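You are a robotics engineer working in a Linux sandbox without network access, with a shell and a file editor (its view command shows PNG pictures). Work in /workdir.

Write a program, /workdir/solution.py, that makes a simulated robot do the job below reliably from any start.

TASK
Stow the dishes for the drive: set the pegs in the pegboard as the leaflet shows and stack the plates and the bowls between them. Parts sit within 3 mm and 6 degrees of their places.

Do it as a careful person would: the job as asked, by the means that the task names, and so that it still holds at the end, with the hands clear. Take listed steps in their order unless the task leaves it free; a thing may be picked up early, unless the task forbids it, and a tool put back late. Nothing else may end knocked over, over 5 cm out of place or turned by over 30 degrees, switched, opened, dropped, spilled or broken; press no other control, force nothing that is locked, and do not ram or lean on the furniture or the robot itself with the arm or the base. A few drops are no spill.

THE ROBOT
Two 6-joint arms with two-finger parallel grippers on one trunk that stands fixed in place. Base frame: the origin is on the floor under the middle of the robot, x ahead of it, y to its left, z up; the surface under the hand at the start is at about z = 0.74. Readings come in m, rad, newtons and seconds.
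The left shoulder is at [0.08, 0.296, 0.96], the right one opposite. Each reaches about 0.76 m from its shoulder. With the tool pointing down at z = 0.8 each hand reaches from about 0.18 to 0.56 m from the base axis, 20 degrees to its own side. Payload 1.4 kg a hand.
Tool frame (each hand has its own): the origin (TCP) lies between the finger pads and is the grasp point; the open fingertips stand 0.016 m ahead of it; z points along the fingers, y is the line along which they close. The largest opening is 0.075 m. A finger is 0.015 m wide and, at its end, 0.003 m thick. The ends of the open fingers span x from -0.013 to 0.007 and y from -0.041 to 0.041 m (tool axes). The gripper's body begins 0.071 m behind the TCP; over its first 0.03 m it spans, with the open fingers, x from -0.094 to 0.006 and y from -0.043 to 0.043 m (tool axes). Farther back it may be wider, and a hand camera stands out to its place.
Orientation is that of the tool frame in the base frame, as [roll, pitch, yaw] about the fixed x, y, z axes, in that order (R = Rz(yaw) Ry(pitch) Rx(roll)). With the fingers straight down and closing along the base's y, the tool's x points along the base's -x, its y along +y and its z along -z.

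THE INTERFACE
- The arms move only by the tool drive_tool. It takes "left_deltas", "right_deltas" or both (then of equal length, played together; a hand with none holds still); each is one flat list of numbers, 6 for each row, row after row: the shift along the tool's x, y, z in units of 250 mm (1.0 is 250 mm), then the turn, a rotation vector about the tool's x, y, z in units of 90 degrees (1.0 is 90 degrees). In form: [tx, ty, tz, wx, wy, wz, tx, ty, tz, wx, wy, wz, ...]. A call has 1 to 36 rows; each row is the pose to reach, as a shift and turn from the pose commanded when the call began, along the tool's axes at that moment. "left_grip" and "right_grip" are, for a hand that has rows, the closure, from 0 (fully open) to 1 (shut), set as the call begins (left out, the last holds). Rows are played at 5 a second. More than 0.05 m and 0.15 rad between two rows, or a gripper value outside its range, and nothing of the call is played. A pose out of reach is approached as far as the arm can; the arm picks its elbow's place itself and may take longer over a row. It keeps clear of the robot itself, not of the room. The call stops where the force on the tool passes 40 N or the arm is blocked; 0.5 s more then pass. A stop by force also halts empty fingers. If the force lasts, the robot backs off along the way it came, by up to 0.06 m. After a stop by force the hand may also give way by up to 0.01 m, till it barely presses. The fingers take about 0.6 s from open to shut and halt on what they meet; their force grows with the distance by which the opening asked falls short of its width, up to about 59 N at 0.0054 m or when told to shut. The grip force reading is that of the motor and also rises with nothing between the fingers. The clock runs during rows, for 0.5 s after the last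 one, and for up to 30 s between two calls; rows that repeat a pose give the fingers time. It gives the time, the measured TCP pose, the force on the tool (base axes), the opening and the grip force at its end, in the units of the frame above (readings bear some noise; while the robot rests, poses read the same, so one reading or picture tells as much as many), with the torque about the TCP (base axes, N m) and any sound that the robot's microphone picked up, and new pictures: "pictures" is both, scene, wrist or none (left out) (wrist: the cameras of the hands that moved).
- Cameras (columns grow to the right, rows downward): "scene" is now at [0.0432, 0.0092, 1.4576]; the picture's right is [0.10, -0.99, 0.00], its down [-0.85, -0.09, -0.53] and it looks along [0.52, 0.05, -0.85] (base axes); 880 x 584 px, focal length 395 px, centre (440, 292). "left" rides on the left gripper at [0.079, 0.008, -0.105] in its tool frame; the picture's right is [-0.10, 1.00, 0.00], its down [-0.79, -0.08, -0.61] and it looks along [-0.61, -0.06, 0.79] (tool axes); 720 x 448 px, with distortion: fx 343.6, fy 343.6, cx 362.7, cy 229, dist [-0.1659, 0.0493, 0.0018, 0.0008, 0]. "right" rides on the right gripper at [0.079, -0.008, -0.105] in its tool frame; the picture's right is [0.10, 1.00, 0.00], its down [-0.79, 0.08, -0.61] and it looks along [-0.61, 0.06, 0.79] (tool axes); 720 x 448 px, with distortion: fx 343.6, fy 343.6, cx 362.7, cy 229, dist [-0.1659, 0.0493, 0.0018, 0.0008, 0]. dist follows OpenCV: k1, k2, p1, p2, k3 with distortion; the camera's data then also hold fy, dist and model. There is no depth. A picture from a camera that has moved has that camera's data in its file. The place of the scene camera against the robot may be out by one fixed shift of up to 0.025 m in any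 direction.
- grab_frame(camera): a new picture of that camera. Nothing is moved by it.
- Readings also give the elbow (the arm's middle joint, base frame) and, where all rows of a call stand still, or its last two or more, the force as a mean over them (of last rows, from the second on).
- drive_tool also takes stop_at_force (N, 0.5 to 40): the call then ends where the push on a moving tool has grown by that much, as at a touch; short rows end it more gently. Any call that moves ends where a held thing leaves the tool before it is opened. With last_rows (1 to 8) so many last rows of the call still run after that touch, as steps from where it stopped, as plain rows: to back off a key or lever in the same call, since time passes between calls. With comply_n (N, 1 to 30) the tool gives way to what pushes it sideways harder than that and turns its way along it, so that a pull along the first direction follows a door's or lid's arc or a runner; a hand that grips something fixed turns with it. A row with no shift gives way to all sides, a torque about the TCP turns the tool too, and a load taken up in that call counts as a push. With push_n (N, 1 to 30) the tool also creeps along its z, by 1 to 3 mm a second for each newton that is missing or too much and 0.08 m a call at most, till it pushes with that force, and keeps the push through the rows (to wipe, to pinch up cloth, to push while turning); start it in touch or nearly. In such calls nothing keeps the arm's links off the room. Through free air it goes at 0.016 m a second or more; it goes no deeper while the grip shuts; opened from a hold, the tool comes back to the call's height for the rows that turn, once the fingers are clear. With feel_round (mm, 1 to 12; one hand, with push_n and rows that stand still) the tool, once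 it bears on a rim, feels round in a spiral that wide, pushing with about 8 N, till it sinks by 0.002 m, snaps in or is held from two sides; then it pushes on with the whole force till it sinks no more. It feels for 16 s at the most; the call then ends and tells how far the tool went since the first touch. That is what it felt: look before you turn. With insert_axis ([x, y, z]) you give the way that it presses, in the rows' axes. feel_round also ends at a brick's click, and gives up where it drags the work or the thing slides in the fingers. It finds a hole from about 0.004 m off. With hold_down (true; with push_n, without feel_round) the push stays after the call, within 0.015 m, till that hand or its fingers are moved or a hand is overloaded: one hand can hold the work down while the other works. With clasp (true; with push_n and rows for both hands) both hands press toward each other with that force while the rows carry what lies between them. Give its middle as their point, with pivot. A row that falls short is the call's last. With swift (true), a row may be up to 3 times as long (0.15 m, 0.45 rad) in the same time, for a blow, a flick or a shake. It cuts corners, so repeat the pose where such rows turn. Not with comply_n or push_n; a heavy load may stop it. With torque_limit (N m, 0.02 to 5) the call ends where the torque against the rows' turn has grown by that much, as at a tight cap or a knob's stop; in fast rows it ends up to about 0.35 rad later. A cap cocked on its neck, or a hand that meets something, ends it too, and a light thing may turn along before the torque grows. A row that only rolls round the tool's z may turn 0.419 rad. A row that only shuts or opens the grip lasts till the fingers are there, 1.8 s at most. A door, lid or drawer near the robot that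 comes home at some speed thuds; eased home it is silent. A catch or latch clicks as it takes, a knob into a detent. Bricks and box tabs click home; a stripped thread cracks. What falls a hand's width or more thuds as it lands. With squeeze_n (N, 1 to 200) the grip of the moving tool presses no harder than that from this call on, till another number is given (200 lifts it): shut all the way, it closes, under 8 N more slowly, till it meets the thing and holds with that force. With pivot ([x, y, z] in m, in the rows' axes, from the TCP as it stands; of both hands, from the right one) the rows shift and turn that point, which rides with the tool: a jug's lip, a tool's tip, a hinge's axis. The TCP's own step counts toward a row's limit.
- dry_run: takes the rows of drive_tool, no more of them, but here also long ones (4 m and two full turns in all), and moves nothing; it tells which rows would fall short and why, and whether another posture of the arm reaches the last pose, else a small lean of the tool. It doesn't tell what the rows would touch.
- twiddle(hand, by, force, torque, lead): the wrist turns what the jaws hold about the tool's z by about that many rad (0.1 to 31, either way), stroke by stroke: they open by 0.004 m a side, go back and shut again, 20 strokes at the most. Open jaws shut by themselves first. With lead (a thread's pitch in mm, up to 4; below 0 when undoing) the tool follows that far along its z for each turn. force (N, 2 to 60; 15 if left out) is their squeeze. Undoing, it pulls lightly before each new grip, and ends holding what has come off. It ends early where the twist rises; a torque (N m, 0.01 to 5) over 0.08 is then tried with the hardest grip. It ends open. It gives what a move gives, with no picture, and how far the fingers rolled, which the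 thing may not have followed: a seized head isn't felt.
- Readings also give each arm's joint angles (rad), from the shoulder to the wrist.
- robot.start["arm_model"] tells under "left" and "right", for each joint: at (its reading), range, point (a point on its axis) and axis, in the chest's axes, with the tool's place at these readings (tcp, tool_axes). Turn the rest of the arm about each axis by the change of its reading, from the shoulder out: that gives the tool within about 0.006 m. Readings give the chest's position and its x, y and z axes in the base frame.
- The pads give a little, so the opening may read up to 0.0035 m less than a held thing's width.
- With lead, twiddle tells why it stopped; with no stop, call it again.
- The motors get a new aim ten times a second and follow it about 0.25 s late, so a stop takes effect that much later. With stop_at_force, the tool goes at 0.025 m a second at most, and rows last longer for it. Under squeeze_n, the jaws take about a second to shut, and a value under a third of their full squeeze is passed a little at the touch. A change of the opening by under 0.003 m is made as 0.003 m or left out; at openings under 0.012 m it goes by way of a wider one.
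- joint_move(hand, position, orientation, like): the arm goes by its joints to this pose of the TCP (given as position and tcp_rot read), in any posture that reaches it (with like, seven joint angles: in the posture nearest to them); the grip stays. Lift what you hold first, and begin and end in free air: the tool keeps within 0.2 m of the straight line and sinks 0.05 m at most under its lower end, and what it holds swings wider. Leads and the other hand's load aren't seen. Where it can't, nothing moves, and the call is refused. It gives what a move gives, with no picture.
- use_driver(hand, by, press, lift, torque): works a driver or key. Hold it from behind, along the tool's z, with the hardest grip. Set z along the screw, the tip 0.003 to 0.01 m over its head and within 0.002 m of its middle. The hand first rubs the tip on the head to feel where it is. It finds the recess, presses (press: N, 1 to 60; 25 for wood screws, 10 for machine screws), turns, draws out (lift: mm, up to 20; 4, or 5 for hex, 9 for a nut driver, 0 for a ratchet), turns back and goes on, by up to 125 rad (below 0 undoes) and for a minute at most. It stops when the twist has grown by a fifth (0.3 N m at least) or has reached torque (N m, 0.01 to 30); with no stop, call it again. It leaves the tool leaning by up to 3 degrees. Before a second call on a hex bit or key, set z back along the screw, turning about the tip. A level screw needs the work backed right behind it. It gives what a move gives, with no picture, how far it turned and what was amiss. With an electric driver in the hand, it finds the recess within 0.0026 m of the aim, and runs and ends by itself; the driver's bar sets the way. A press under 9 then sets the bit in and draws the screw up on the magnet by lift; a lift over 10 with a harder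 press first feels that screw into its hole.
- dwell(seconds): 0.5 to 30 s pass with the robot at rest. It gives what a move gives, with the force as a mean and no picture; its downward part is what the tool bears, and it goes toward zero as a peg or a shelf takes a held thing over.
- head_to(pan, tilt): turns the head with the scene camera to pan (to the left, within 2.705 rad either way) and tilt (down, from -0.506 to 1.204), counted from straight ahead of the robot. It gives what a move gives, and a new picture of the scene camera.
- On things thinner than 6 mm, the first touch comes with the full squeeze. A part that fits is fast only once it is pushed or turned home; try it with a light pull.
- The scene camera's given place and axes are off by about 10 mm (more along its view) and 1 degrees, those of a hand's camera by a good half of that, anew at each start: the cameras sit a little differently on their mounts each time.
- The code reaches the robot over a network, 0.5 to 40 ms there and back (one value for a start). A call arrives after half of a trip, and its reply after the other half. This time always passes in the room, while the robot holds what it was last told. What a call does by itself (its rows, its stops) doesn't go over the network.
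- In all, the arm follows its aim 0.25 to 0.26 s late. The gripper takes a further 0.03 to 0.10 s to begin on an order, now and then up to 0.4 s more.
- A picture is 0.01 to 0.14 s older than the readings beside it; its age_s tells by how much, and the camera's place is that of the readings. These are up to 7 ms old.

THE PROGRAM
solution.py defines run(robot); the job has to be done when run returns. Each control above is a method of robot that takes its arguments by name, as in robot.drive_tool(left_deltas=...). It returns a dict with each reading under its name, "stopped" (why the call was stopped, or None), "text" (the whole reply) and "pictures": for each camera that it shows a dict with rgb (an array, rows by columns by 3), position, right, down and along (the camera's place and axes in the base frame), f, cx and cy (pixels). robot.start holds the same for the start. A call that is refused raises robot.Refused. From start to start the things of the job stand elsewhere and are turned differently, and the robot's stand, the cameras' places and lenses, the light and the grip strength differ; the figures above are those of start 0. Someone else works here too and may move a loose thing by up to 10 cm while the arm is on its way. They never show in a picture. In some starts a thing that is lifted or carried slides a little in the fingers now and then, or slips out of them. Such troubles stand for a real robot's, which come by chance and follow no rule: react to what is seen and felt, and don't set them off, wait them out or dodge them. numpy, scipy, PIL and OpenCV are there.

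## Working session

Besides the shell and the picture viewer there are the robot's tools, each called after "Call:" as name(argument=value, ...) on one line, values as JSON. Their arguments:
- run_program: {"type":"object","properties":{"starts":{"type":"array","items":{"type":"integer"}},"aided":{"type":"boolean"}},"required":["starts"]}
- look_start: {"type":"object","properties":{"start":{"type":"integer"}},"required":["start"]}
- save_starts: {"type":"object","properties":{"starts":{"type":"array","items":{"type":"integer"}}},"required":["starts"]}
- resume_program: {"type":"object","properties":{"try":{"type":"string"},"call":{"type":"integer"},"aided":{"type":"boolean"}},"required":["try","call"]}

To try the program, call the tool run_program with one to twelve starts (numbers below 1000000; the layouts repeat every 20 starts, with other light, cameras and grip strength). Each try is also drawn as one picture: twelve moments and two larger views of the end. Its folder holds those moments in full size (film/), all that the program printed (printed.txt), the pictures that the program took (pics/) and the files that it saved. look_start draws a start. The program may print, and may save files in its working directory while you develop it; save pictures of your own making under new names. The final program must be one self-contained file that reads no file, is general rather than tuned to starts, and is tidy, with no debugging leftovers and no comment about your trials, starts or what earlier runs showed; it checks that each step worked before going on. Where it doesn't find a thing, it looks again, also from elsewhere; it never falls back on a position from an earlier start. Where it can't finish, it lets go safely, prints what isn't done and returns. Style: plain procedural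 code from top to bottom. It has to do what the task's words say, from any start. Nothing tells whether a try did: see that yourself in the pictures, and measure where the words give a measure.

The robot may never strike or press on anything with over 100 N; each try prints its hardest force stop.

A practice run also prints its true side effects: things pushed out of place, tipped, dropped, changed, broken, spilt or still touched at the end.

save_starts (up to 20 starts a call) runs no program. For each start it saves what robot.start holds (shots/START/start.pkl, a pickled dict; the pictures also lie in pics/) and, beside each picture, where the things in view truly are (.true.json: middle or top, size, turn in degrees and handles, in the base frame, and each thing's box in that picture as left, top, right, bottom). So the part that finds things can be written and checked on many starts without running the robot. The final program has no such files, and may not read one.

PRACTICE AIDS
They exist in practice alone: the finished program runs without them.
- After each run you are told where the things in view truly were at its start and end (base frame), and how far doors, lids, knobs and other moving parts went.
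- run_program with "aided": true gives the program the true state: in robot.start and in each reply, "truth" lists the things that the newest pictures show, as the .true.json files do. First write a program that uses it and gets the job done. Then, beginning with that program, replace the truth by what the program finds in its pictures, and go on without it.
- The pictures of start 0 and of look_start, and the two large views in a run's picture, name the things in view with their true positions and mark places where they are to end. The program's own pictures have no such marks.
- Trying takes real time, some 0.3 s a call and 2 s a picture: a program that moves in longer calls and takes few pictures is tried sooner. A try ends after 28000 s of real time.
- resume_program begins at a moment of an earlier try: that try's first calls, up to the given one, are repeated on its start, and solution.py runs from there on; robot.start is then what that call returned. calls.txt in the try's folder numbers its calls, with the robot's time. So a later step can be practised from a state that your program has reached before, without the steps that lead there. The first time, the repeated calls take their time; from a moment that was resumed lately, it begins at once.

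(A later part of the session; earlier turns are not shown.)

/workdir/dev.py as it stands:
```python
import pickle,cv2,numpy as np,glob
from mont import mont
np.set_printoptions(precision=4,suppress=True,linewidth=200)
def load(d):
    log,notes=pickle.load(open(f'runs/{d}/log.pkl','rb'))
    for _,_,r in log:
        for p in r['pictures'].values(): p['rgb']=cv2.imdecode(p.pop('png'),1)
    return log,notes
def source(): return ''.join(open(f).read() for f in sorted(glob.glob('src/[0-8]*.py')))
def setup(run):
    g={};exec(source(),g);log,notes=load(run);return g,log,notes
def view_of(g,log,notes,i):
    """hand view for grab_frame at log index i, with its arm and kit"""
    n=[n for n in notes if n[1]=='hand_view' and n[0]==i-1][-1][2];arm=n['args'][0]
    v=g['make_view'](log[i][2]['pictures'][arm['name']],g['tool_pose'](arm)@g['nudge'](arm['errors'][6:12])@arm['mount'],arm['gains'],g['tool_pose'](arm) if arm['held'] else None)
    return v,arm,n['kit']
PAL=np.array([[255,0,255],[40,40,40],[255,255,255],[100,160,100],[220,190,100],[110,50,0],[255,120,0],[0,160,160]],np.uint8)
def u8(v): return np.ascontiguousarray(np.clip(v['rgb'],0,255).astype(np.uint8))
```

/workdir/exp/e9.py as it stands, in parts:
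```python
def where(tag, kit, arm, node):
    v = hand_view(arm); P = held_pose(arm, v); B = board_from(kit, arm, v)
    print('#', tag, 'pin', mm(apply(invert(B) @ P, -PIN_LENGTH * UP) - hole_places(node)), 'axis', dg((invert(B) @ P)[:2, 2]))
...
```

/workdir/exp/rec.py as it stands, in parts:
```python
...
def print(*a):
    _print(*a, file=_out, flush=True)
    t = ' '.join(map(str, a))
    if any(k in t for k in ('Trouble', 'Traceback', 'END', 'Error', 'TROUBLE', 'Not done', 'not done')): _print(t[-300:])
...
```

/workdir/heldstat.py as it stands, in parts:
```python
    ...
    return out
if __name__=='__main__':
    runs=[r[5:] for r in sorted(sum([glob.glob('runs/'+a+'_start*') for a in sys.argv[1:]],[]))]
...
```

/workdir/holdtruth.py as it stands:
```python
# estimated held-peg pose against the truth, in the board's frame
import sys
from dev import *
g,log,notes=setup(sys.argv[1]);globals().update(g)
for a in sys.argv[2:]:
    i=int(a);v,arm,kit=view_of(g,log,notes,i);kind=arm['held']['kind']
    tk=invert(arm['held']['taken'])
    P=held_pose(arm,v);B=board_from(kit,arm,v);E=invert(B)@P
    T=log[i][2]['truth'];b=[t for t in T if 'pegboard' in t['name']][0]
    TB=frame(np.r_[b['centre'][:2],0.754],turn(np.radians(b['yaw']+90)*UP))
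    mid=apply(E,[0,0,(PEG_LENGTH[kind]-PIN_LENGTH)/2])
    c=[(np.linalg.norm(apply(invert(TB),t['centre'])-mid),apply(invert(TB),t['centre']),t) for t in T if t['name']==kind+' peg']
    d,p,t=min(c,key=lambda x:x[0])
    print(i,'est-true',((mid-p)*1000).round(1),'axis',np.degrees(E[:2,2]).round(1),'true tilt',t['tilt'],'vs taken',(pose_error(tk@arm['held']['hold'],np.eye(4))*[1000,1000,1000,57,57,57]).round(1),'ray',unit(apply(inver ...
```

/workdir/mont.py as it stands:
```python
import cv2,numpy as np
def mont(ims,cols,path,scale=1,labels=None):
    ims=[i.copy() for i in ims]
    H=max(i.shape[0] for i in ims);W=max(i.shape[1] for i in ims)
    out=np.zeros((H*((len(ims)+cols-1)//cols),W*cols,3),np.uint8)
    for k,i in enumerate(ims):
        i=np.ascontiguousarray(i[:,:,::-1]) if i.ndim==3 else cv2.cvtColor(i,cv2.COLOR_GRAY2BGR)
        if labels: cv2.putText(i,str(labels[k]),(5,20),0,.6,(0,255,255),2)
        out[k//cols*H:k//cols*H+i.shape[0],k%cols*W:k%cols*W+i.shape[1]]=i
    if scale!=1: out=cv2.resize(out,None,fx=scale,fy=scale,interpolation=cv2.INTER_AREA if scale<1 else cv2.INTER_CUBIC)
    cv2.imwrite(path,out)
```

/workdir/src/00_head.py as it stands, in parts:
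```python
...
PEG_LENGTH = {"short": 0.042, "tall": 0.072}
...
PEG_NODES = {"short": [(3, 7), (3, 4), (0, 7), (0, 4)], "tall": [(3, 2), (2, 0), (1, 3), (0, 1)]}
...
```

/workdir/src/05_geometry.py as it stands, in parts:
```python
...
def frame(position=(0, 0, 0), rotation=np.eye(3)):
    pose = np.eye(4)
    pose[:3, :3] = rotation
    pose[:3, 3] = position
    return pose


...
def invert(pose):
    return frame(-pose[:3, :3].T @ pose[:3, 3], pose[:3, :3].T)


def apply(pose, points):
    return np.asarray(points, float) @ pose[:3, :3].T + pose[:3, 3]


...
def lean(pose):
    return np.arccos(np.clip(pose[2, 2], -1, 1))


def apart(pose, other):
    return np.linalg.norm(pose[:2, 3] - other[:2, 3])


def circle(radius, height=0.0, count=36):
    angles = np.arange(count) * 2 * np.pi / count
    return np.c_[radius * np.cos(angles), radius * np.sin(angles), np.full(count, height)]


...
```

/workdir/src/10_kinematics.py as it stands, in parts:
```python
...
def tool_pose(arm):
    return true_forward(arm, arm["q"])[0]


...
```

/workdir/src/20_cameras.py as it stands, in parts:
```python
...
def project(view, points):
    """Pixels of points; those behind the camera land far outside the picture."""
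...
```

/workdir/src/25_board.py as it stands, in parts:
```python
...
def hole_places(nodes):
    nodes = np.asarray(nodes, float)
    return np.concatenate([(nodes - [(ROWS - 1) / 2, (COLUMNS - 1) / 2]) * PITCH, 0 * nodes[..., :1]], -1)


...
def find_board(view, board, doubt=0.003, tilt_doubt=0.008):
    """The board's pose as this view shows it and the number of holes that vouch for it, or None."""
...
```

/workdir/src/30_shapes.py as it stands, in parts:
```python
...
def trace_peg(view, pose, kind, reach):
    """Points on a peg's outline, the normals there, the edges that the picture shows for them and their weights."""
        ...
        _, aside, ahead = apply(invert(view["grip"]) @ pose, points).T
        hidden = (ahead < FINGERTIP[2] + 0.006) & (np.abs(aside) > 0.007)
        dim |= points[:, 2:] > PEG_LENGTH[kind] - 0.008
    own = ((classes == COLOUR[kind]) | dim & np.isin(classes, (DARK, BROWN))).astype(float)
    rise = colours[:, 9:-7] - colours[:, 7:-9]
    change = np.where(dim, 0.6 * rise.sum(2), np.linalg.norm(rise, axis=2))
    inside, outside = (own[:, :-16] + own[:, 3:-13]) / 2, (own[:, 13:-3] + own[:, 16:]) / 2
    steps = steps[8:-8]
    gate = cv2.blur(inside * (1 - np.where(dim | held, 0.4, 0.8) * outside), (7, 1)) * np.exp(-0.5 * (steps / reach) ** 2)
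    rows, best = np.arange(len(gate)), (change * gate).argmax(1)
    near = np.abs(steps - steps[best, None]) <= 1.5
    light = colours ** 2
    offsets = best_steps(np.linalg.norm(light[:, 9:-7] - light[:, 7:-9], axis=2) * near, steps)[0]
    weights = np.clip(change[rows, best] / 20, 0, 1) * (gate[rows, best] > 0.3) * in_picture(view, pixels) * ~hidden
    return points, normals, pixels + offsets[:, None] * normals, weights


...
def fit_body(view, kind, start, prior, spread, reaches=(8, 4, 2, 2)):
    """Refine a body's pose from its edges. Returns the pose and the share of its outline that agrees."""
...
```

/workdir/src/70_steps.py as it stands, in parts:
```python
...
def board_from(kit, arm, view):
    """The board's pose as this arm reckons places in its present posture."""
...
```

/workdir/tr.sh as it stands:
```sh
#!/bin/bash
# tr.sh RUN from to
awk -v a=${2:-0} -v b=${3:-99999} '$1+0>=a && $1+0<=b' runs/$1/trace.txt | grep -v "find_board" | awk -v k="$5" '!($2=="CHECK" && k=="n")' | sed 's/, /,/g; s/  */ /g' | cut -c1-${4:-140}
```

```bash
cd /workdir; ./tr.sh 018_start16 30 56 220; python3 holdtruth.py 018_start16 38 41 44 2>&1 | tail -4; cat fitshow.py; python3 fitshow.py 018_start16 38 44
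```

```text
30 settle ([-1.3,-0.6],-0.7)
32 set_fingers (18.6,59.5)
36 sight ('off',([-0.5,-0.3],-19.5),'thing',[6.3,-2.4,30.5],'axis',[-1.6,1.0],'hold',[11.9,-0.3,31.7],0.51)
36 settle ([-0.5,-0.3],-11.5)
38 settle ([-0.6,-0.1],-0.2)
38 settle ([-0.4,-0.2],-8.2)
38 settle ([-0.4,-0.2],-8.2)
39 sight ('off',([-0.3,-0.1],-6.0),'thing',[2.2,-0.8,16.9],'axis',[-0.3,0.5],'hold',[11.9,-0.3,31.7],0.51)
42 lower (748.2,'off',0.0,[590.2,99.8,748.2])
42 settle ([2.8,-1.6],-6.0)
43 settle ([2.2,-0.9],-3.9)
44 sight ('off',([-2.9,0.9],7.9),'thing',[0.1,0.2,3.1],'axis',[0.7,-0.1],'hold',[11.8,-0.3,31.8],0.19)
46 sight ('off',([-3.3,1.1],10.6),'thing',[-0.5,0.5,0.4],'axis',[0.7,-0.1],'hold',[11.9,-0.3,31.7],0.51)
46 let_go [588.7,99.4,753.4]
48 set_fingers (30.5,0.0)
50 CHECK [-0.4,0.2,0.2] [-0.0,0.2] 0.99
50 transfer ======== short t=81 real=110
50 plan ('left',2.2,[392.2,83.0,756.0],[599.7,-18.4,754.0],-45.0)
53 find_upright [[-1.8,0.4,-0.6],[-1.8,0.3,-0.7]]
54 settle ([-0.2,1.4],-0.6)
55 settle ([0.2,1.5],-0.3)
  File "/workdir/dev.py", line 14, in view_of
    n=[n for n in notes if n[1]=='hand_view' and n[0]==i-1][-1][2];arm=n['args'][0]
      ~~~~~~~~~~~~~~~~~~~~~~~~~~~~~~~~~~~~~~~~~~~~~~~~~~~~~^^^^
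IndexError: list index out of range
import sys
from dev import *
g,log,notes=setup(sys.argv[1]);globals().update(g);ims=[]
for a in sys.argv[2:]:
    v,arm,kit=view_of(g,log,notes,int(a));kind=arm['held']['kind'];
    try: P=held_pose(arm,v)
    except Trouble: P=tool_pose(arm)@arm['held']['hold']
    pts,nor,ed,w=(trace_peg if kind in PEG_LENGTH else trace_rim)(v,P,kind,2)
    px=project(v,apply(P,pts));c=np.int32(px.mean(0));o=np.maximum(c-90,0);S=3
    for base in (u8(v),PAL[v['classes']]):
        im=cv2.resize(base[o[1]:o[1]+180,o[0]:o[0]+180],None,fx=S,fy=S,interpolation=cv2.INTER_CUBIC)
        for p,e,ww in zip(px,ed,w):
            cv2.circle(im,tuple(np.int32((p-o+.5)*S).tolist()),1,(0,255,0),-1)
            if ww>.25: cv2.circle(im,tuple(np.int32((e-o+.5)*S).tolist()),1,(255,0,0),-1)
        ims.append(im)
mont(ims,len(ims) if len(ims)<3 else 4,'tmp/a.png',1 if len(ims)<3 else .85)Traceback (most recent call last):
  File "/workdir/fitshow.py", line 5, in <module>
    v,arm,kit=view_of(g,log,notes,int(a));kind=arm['held']['kind'];
              ~~~~~~~^^^^^^^^^^^^^^^^^^^^
  File "/workdir/dev.py", line 14, in view_of
    n=[n for n in notes if n[1]=='hand_view' and n[0]==i-1][-1][2];arm=n['args'][0]
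      ~~~~~~~~~~~~~~~~~~~~~~~~~~~~~~~~~~~~~~~~~~~~~~~~~~~~~^^^^
IndexError: list index out of range
```

```bash
cd /workdir; cat > checks.py <<'E'
import sys,re,glob,numpy as np
A={}
for run in sorted(sum([glob.glob('runs/'+a+'_start*') for a in sys.argv[1:]],[])):
    o=[]
    for l in open(run+'/trace.txt'):
        m=re.search(r'transfer ======== (\w+)',l)
        if m: kind=m[1]
        if 'CHECK' in l:
            v=[float(x) for x in re.findall(r'-?\d+\.\d+',l)];A.setdefault(kind,[]).append(v[:6])
            h,t=np.hypot(*v[:2]),np.hypot(*v[3:5])
            if kind in('plate','bowl') or h>1.5 or t>2.5 or abs(v[2])>1.5 or v[5]<.5: o.append('%s%.1f/%.1f/%.0f°%s'%(kind[0],h,v[2],t,'' if v[5]>.5 else '(%.2f)'%v[5]))
    print(run[5:],' '.join(o))
for k,v in A.items(): v=np.array(v);print(k,len(v),'mean',v.mean(0).round(2),'std',v.std(0).round(2))
E
python3 checks.py 019; python3 ev.py 019
```

```text
019_start11 p0.3/-0.9/0° p0.2/-0.7/0° b1.0/0.3/1° b0.4/0.3/0° b2.4/0.5/0°
019_start12 
019_start14 t1.8/1.7/1° p1.2/-0.3/0° p1.0/-0.4/0° b0.4/0.7/1° b1.3/0.3/0° b0.8/0.2/0°
019_start15 p1.3/-0.6/1° p0.3/-0.7/1° b0.3/0.2/1° b0.3/0.7/1° b0.9/-0.1/1°
019_start17 p0.8/-0.7/0° p1.3/-0.1/0° b1.6/0.8/1° b0.6/-0.2/1° b1.4/0.1/1°
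019_start18 
019_start4 t2.1/1.7/1° p0.8/-0.7/0° p0.3/-0.4/0° b0.9/-0.2/1° b2.7/0.8/1° b1.6/0.7/0°
019_start5 p4.4/0.1/0° p1.0/0.4/0° p0.8/0.1/0° b1.1/1.1/1°
019_start6 t3.1/2.9/5° p0.7/-1.0/0° p0.7/-0.6/0° b1.3/0.2/0° b0.4/0.6/0° b1.2/0.7/0°
019_start7 p0.7/-0.6/0° p2.0/-0.8/0° b0.7/-0.4/1° b1.3/0.2/1° b0.7/0.5/0°
019_start8 t1.8/3.3/3° p0.5/-0.5/1° p0.7/-0.4/1° b0.8/0.5/1° b0.1/0.3/0° b0.5/0.1/0°
019_start9 
short 41 mean [-0.04  0.03  0.1   0.16  0.03  0.98] std [0.32 0.23 0.25 0.4  0.15 0.02]
tall 39 mean [-0.13  0.07  0.18  0.31  0.11  0.8 ] std [0.75 0.44 0.86 0.79 0.45 0.12]
plate 19 mean [ 0.01  0.09 -0.46 -0.39 -0.08  0.84] std [1.14 0.72 0.36 0.12 0.09 0.08]
bowl 25 mean [-0.32 -0.21  0.36 -0.48 -0.1   0.81] std [0.65 0.88 0.36 0.16 0.23 0.07]
019_start4 pegs 8 max 3.3 z [769, 784, 786] | 1.3@15 0.6@24 (0.5,0.7) | 1.7@24 0.4@34 1.3@44 (-0.4,0.1)
019_start5 pegs 8 max 0.8 z [769, 770, 784] | 231.9@1 3.7@15 (11.6,114.6) | 297.6@10 316.1@10 169.4@10 (-48.7,-246.8)
019_start6 pegs 8 max 0.7 z [769, 784] | 0.5@15 1.1@24 (0.4,0.5) | 1.0@24 0.6@34 0.5@44 (0.2,-0.2)
019_start7 pegs 8 max 0.6 z [769, 784] | 0.5@15 2.7@24 (-1.3,0.9) | 1.1@24 1.2@34 0.4@44 (-0.7,0.0)
019_start8 pegs 8 max 0.7 z [769, 784] | 0.8@15 0.8@24 (-0.8,0.2) | 1.5@24 0.2@34 1.0@44 (0.6,0.5)
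019_start9 pegs 8 max 130.1 z [769, 771, 786] | 232.9@1 272.4@1 (71.4,221.4) | 156.6@10 313.5@10 208.2@10 (42.4,-211.6)
019_start11 pegs 8 max 3.8 z [769, 784, 786] | 0.6@15 0.8@24 (0.1,0.5) | 1.1@24 2.1@34 3.1@44 (-0.3,1.7)
019_start12 pegs 8 max 420.3 z [769, 784, 786, 976] | 283.4@1 230.9@1 (-45.7,230.3) | 249.4@10 370.7@10 181.7@10 (-150.9,-203.5)
019_start14 pegs 8 max 0.8 z [769, 784] | 1.6@15 0.8@24 (-1.0,-0.2) | 0.6@24 0.9@34 0.6@44 (0.6,-0.0)
019_start15 pegs 8 max 0.8 z [769, 784] | 1.5@15 0.6@24 (0.1,0.8) | 0.5@24 0.5@34 0.9@44 (0.1,-0.0)
019_start17 pegs 8 max 0.5 z [769, 784] | 1.5@15 1.5@24 (-0.6,1.4) | 1.3@24 0.4@34 1.2@44 (-0.8,-0.2)
019_start18 pegs 8 max 40.4 z [771, 786] | 270.8@1 329.4@1 (115.0,262.9) | 143.1@10 292.6@10 231.6@10 (36.0,-197.6)
```

```bash
cd /workdir; grep -n CHECK runs/019_start6/trace.txt | sed -n 5,8p; grep -n CHECK runs/019_start8/trace.txt | sed -n 5,8p;  grep CHECK runs/019_start14/trace.txt | sed -n 5,8p; grep CHECK runs/019_start4/trace.txt | sed -n 5,8p
cat > checkshow.py <<'E'
import sys
from dev import *
ims=[];lab=[]
for a in sys.argv[1:]:
    run,i=a.split(':');g,log,notes=setup(run);globals().update(g)
    v,arm,kit=view_of(g,log,notes,int(i));B=find_board(v,arm['board'])[0]
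    if B is None: B=arm['board']
    best=None
    for kind in PEG_LENGTH:
      for n in PEG_NODES[kind]:
        S=B@frame(hole_places(n));d=apart(S,tool_pose(arm))
        if best is None or d<best[0]: best=d,S,kind
    _,S,kind=best
    P,ag=fit_body(v,kind,S,S,np.array([0.004,0.004,0.004,0.07,0.07,1e-4]));print(a,(invert(S)@P)[:3,3]*1000,ag)
    pts,nor,ed,w=trace_peg(v,P,kind,2);px=project(v,apply(P,pts));c=np.int32(px.mean(0));o=np.maximum(c-90,0);Z=2.2
    p0=project(v,apply(S,pts))
    for base in (u8(v),PAL[v['classes']]):
        im=cv2.resize(base[o[1]:o[1]+180,o[0]:o[0]+180],None,fx=Z,fy=Z,interpolation=cv2.INTER_CUBIC)
        for p,e,ww,q in zip(px,ed,w,p0):
            cv2.circle(im,tuple(np.int32((q-o+.5)*Z).tolist()),1,(0,255,0),-1)
            if ww>.25: cv2.circle(im,tuple(np.int32((e-o+.5)*Z).tolist()),1,(255,0,0),-1)
        ims.append(im);lab.append(a)
mont(ims,4,'tmp/a.png',1,lab)
E
```

```text
179:178    CHECK [0.3, 0.7, -0.4] [0.4, 0.1] 0.78
206:207    CHECK [-2.7, -1.5, 2.9] [4.1, 2.3] 0.72
233:235    CHECK [-0.3, -0.1, -0.1] [0.6, 0.5] 0.84
256:256    CHECK [0.1, -0.0, -0.4] [0.5, 0.4] 0.97
169:173    CHECK [-0.8, -0.8, 0.7] [-0.4, 0.0] 0.79
202:209    CHECK [-1.8, -0.2, 3.3] [2.4, 0.9] 0.73
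231:242    CHECK [-0.1, -0.0, -0.2] [0.2, 0.1] 0.95
274:295    CHECK [0.3, -0.1, -0.2] [0.1, 0.1] 0.95
174    CHECK [-0.5, 0.3, 0.5] [-0.3, 0.1] 0.72
198    CHECK [-1.8, 0.3, 1.7] [-0.8, 0.6] 0.81
222    CHECK [0.2, 0.2, 0.3] [-0.1, -0.1] 0.86
246    CHECK [0.3, -0.1, 0.0] [0.3, -0.2] 0.85
167    CHECK [-1.4, 1.6, 1.7] [-0.5, 0.2] 0.53
193    CHECK [0.3, 0.1, 0.1] [-0.4, -0.2] 0.82
231    CHECK [-0.1, -0.1, -0.1] [0.4, -0.1] 0.87
256    CHECK [-0.1, 0.1, -0.4] [0.3, -0.1] 0.89
```

```bash
cd /workdir; python3 checkshow.py 019_start6:207 019_start8:209 019_start14:198 019_start4:167
```

```text
019_start6:207 [-2.7443 -1.5319  2.9297] 0.725
019_start8:209 [-1.8059 -0.22    3.3322] 0.7333333333333333
019_start14:198 [ 0.3846 -0.689   3.0938] 0.7916666666666666
019_start4:167 [-0.1627  1.0218  2.7171] 0.5
```

View /workdir/tmp/a.png

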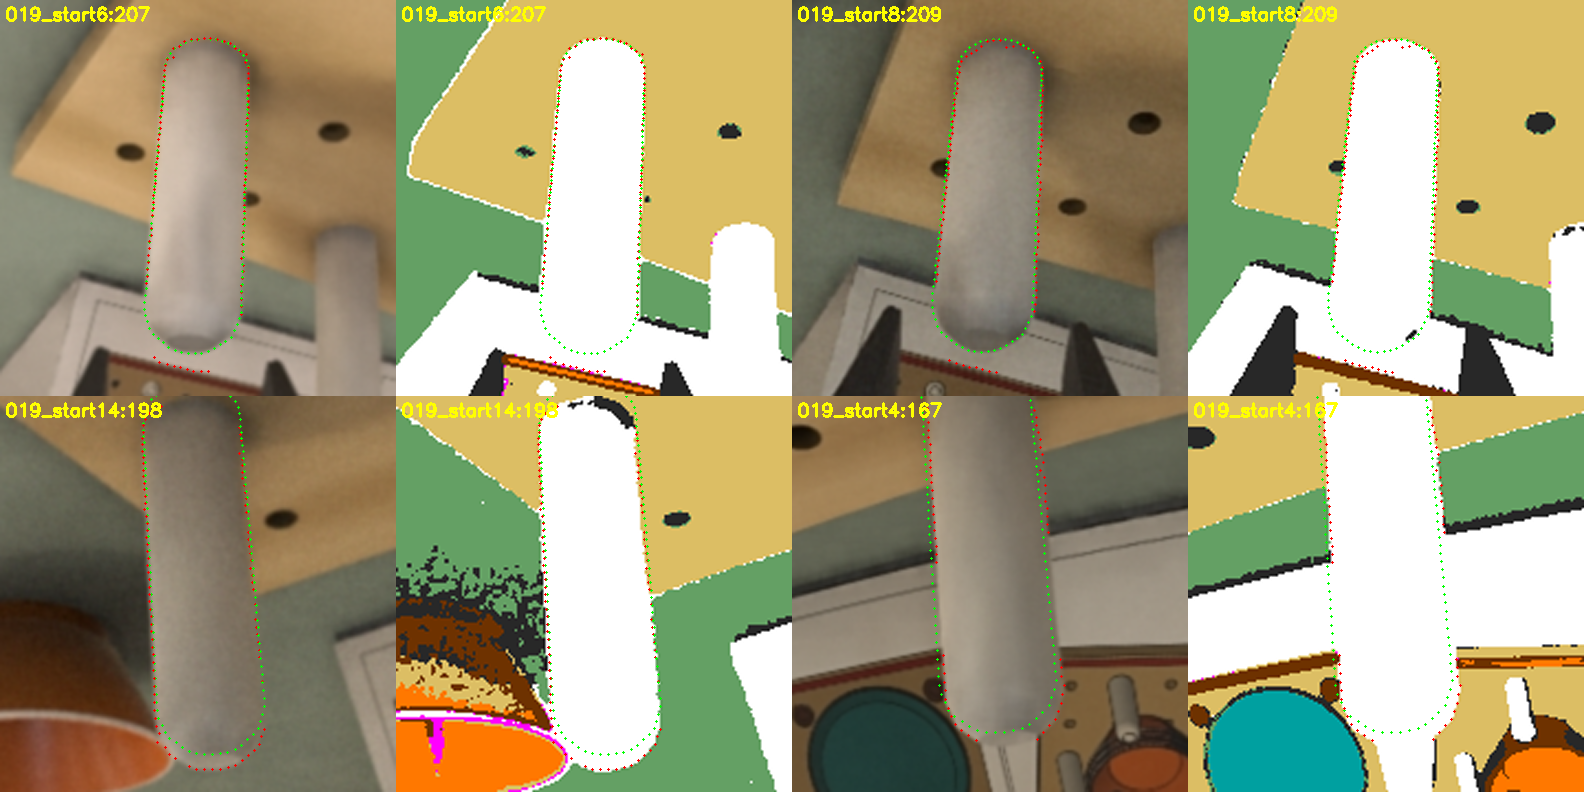

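```bash
cd /workdir; cat > lenient.py <<'E'
import sys,re
from dev import *
from multiprocessing import Pool
def one(run):
    g,log,notes=setup(run);globals().update(g)
    h={};exec(source().replace('np.where(dim | held, 0.4, 0.8)','0.4'),h);out=[]
    for l in open(f'runs/{run}/trace.txt'):
        m=re.search(r'transfer ======== (\w+)',l)
        if m: kind=m[1]
        if 'CHECK' in l and kind=='tall':
            i=int(l.split()[0]);v,arm,kit=view_of(g,log,notes,i);B=board_from(kit,arm,v)
            S=min((B@frame(hole_places(n)) for n in PEG_NODES[kind]),key=lambda S:apart(S,tool_pose(arm)));r=[]
            for G,sp in((g,.004),(h,.004),(h,.001)):
                P,ag=G['fit_body'](v,kind,S,S,np.array([sp,sp,0.004,0.07,0.07,1e-4]));E=invert(S)@P
                r+=[1000*np.hypot(*E[:2,3]),1000*E[2,3],np.degrees(lean(E)),ag]
            out.append(('c',run,i,r))
        if 'find_upright [[' in l and kind=='tall':
            i=int(l.split()[0]);v,arm,kit=view_of(g,log,notes,i);w=[n for n in notes if n[1]=='take' and n[0]<i][-1][2]['args'][2]
            a,b=(G['find_upright'](v,kind,w['take'][:3,3],(.016,.016)) for G in(g,h))
            out.append(('t',run,i,(1000*(a[0][:3,3]-b[0][:3,3])).tolist() if a and b else [99,len(a),len(b)]))
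    return out
if __name__=='__main__':
    runs=[r[5:] for r in sorted(sum([glob.glob('runs/'+a+'_start*') for a in sys.argv[1:]],[]))]
    with Pool(2) as p: R=sum(p.map(one,runs),[])
    C=np.array([r[3] for r in R if r[0]=='c']);print(len(C),'\nrms',np.sqrt((C**2).mean(0)).round(2),'\nmax',np.abs(C).max(0).round(1),'\nmin',C.min(0).round(2))
    for r in R:
        if r[0]=='c' and (max(r[3][2::4])>2 or max(np.abs(r[3][1::4]))>1.5): print(r[1:3],np.round(r[3],1))
        if r[0]=='t' and np.abs(r[3]).max()>.6: print(r[:3],np.round(r[3],1))
E
time python3 lenient.py 018 019
```

```text
68 
rms [0.94 0.87 0.93 0.83 0.82 0.63 0.59 0.9  0.51 0.52 0.6  0.9 ] 
max [3.6 3.3 4.7 1.  3.6 2.5 3.  1.  2.4 1.8 2.3 1. ] 
min [ 0.05 -1.12  0.01  0.51  0.04 -1.07  0.05  0.7   0.03 -0.97  0.03  0.73]
('018_start0', 279) [3.6 2.4 0.8 0.9 3.6 2.5 0.8 0.9 2.4 1.7 0.6 0.9]
('018_start2', 179) [1.2 1.6 0.5 0.7 1.2 1.6 0.5 0.8 0.8 1.1 0.3 0.8]
('018_start2', 270) [2.7 0.9 3.  0.8 2.7 0.9 3.  0.9 0.2 0.2 0.1 0.8]
('018_start3', 172) [ 0.7  2.1  2.4  0.6  0.3 -0.4  0.6  0.9  0.2 -0.3  0.6  0.9]
('019_start14', 198) [1.8 1.7 1.  0.8 2.  1.7 0.8 0.8 0.9 1.8 2.3 0.8]
('t', '019_start17', 186) [ 0.4 -0.3  2.6]
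('019_start4', 167) [2.1 1.7 0.5 0.5 2.2 1.7 0.4 0.8 0.9 1.8 2.2 0.7]
('019_start6', 207) [ 3.1  2.9  4.7  0.7  0.  -0.2  0.2  1.   0.  -0.2  0.2  1. ]
('019_start8', 209) [ 1.8  3.3  2.5  0.7  0.4  0.   0.2  1.   0.4 -0.   0.1  1. ]
real	0m15.460s
user	0m27.413s
sys	0m0.846s
```

```bash
cd /workdir; ./tr.sh 019_start17 184 197 200; python3 - <<'E'
from dev import *
g,log,notes=setup('019_start17');globals().update(g)
h={};exec(source().replace('np.where(dim | held, 0.4, 0.8)','0.4'),h)
i=186;v,arm,kit=view_of(g,log,notes,i);w=[n for n in notes if n[1]=='take' and n[0]<i][-1][2]['args'][2]
for G in (g,h): print([(p[:3,3]*1000).round(1) for p in G['find_upright'](v,'tall',w['take'][:3,3],(.016,.016))])
E
```

```text
186 find_upright [[-1.2,-1.9,5.3]]
187 settle ([0.2,-0.4],0.2)
187 settle ([0.2,-0.4],0.2)
189 set_fingers (18.6,56.4)
193 sight ('thing',[5.3,0.1,12.9],'axis',[-1.9,0.8],'hold',[16.5,-0.5,58.8],0.61)
193 settle ([-0.8,-1.3],-12.9)
196 settle ([0.2,0.7],-13.1)
197 sight ('thing',[4.8,-1.9,13.2],'axis',[-1.9,1.3],'hold',[16.5,-0.5,58.7],0.62)
[array([338.4, -35.5, 761.1])]
[array([338. , -35.1, 758.5])]
```

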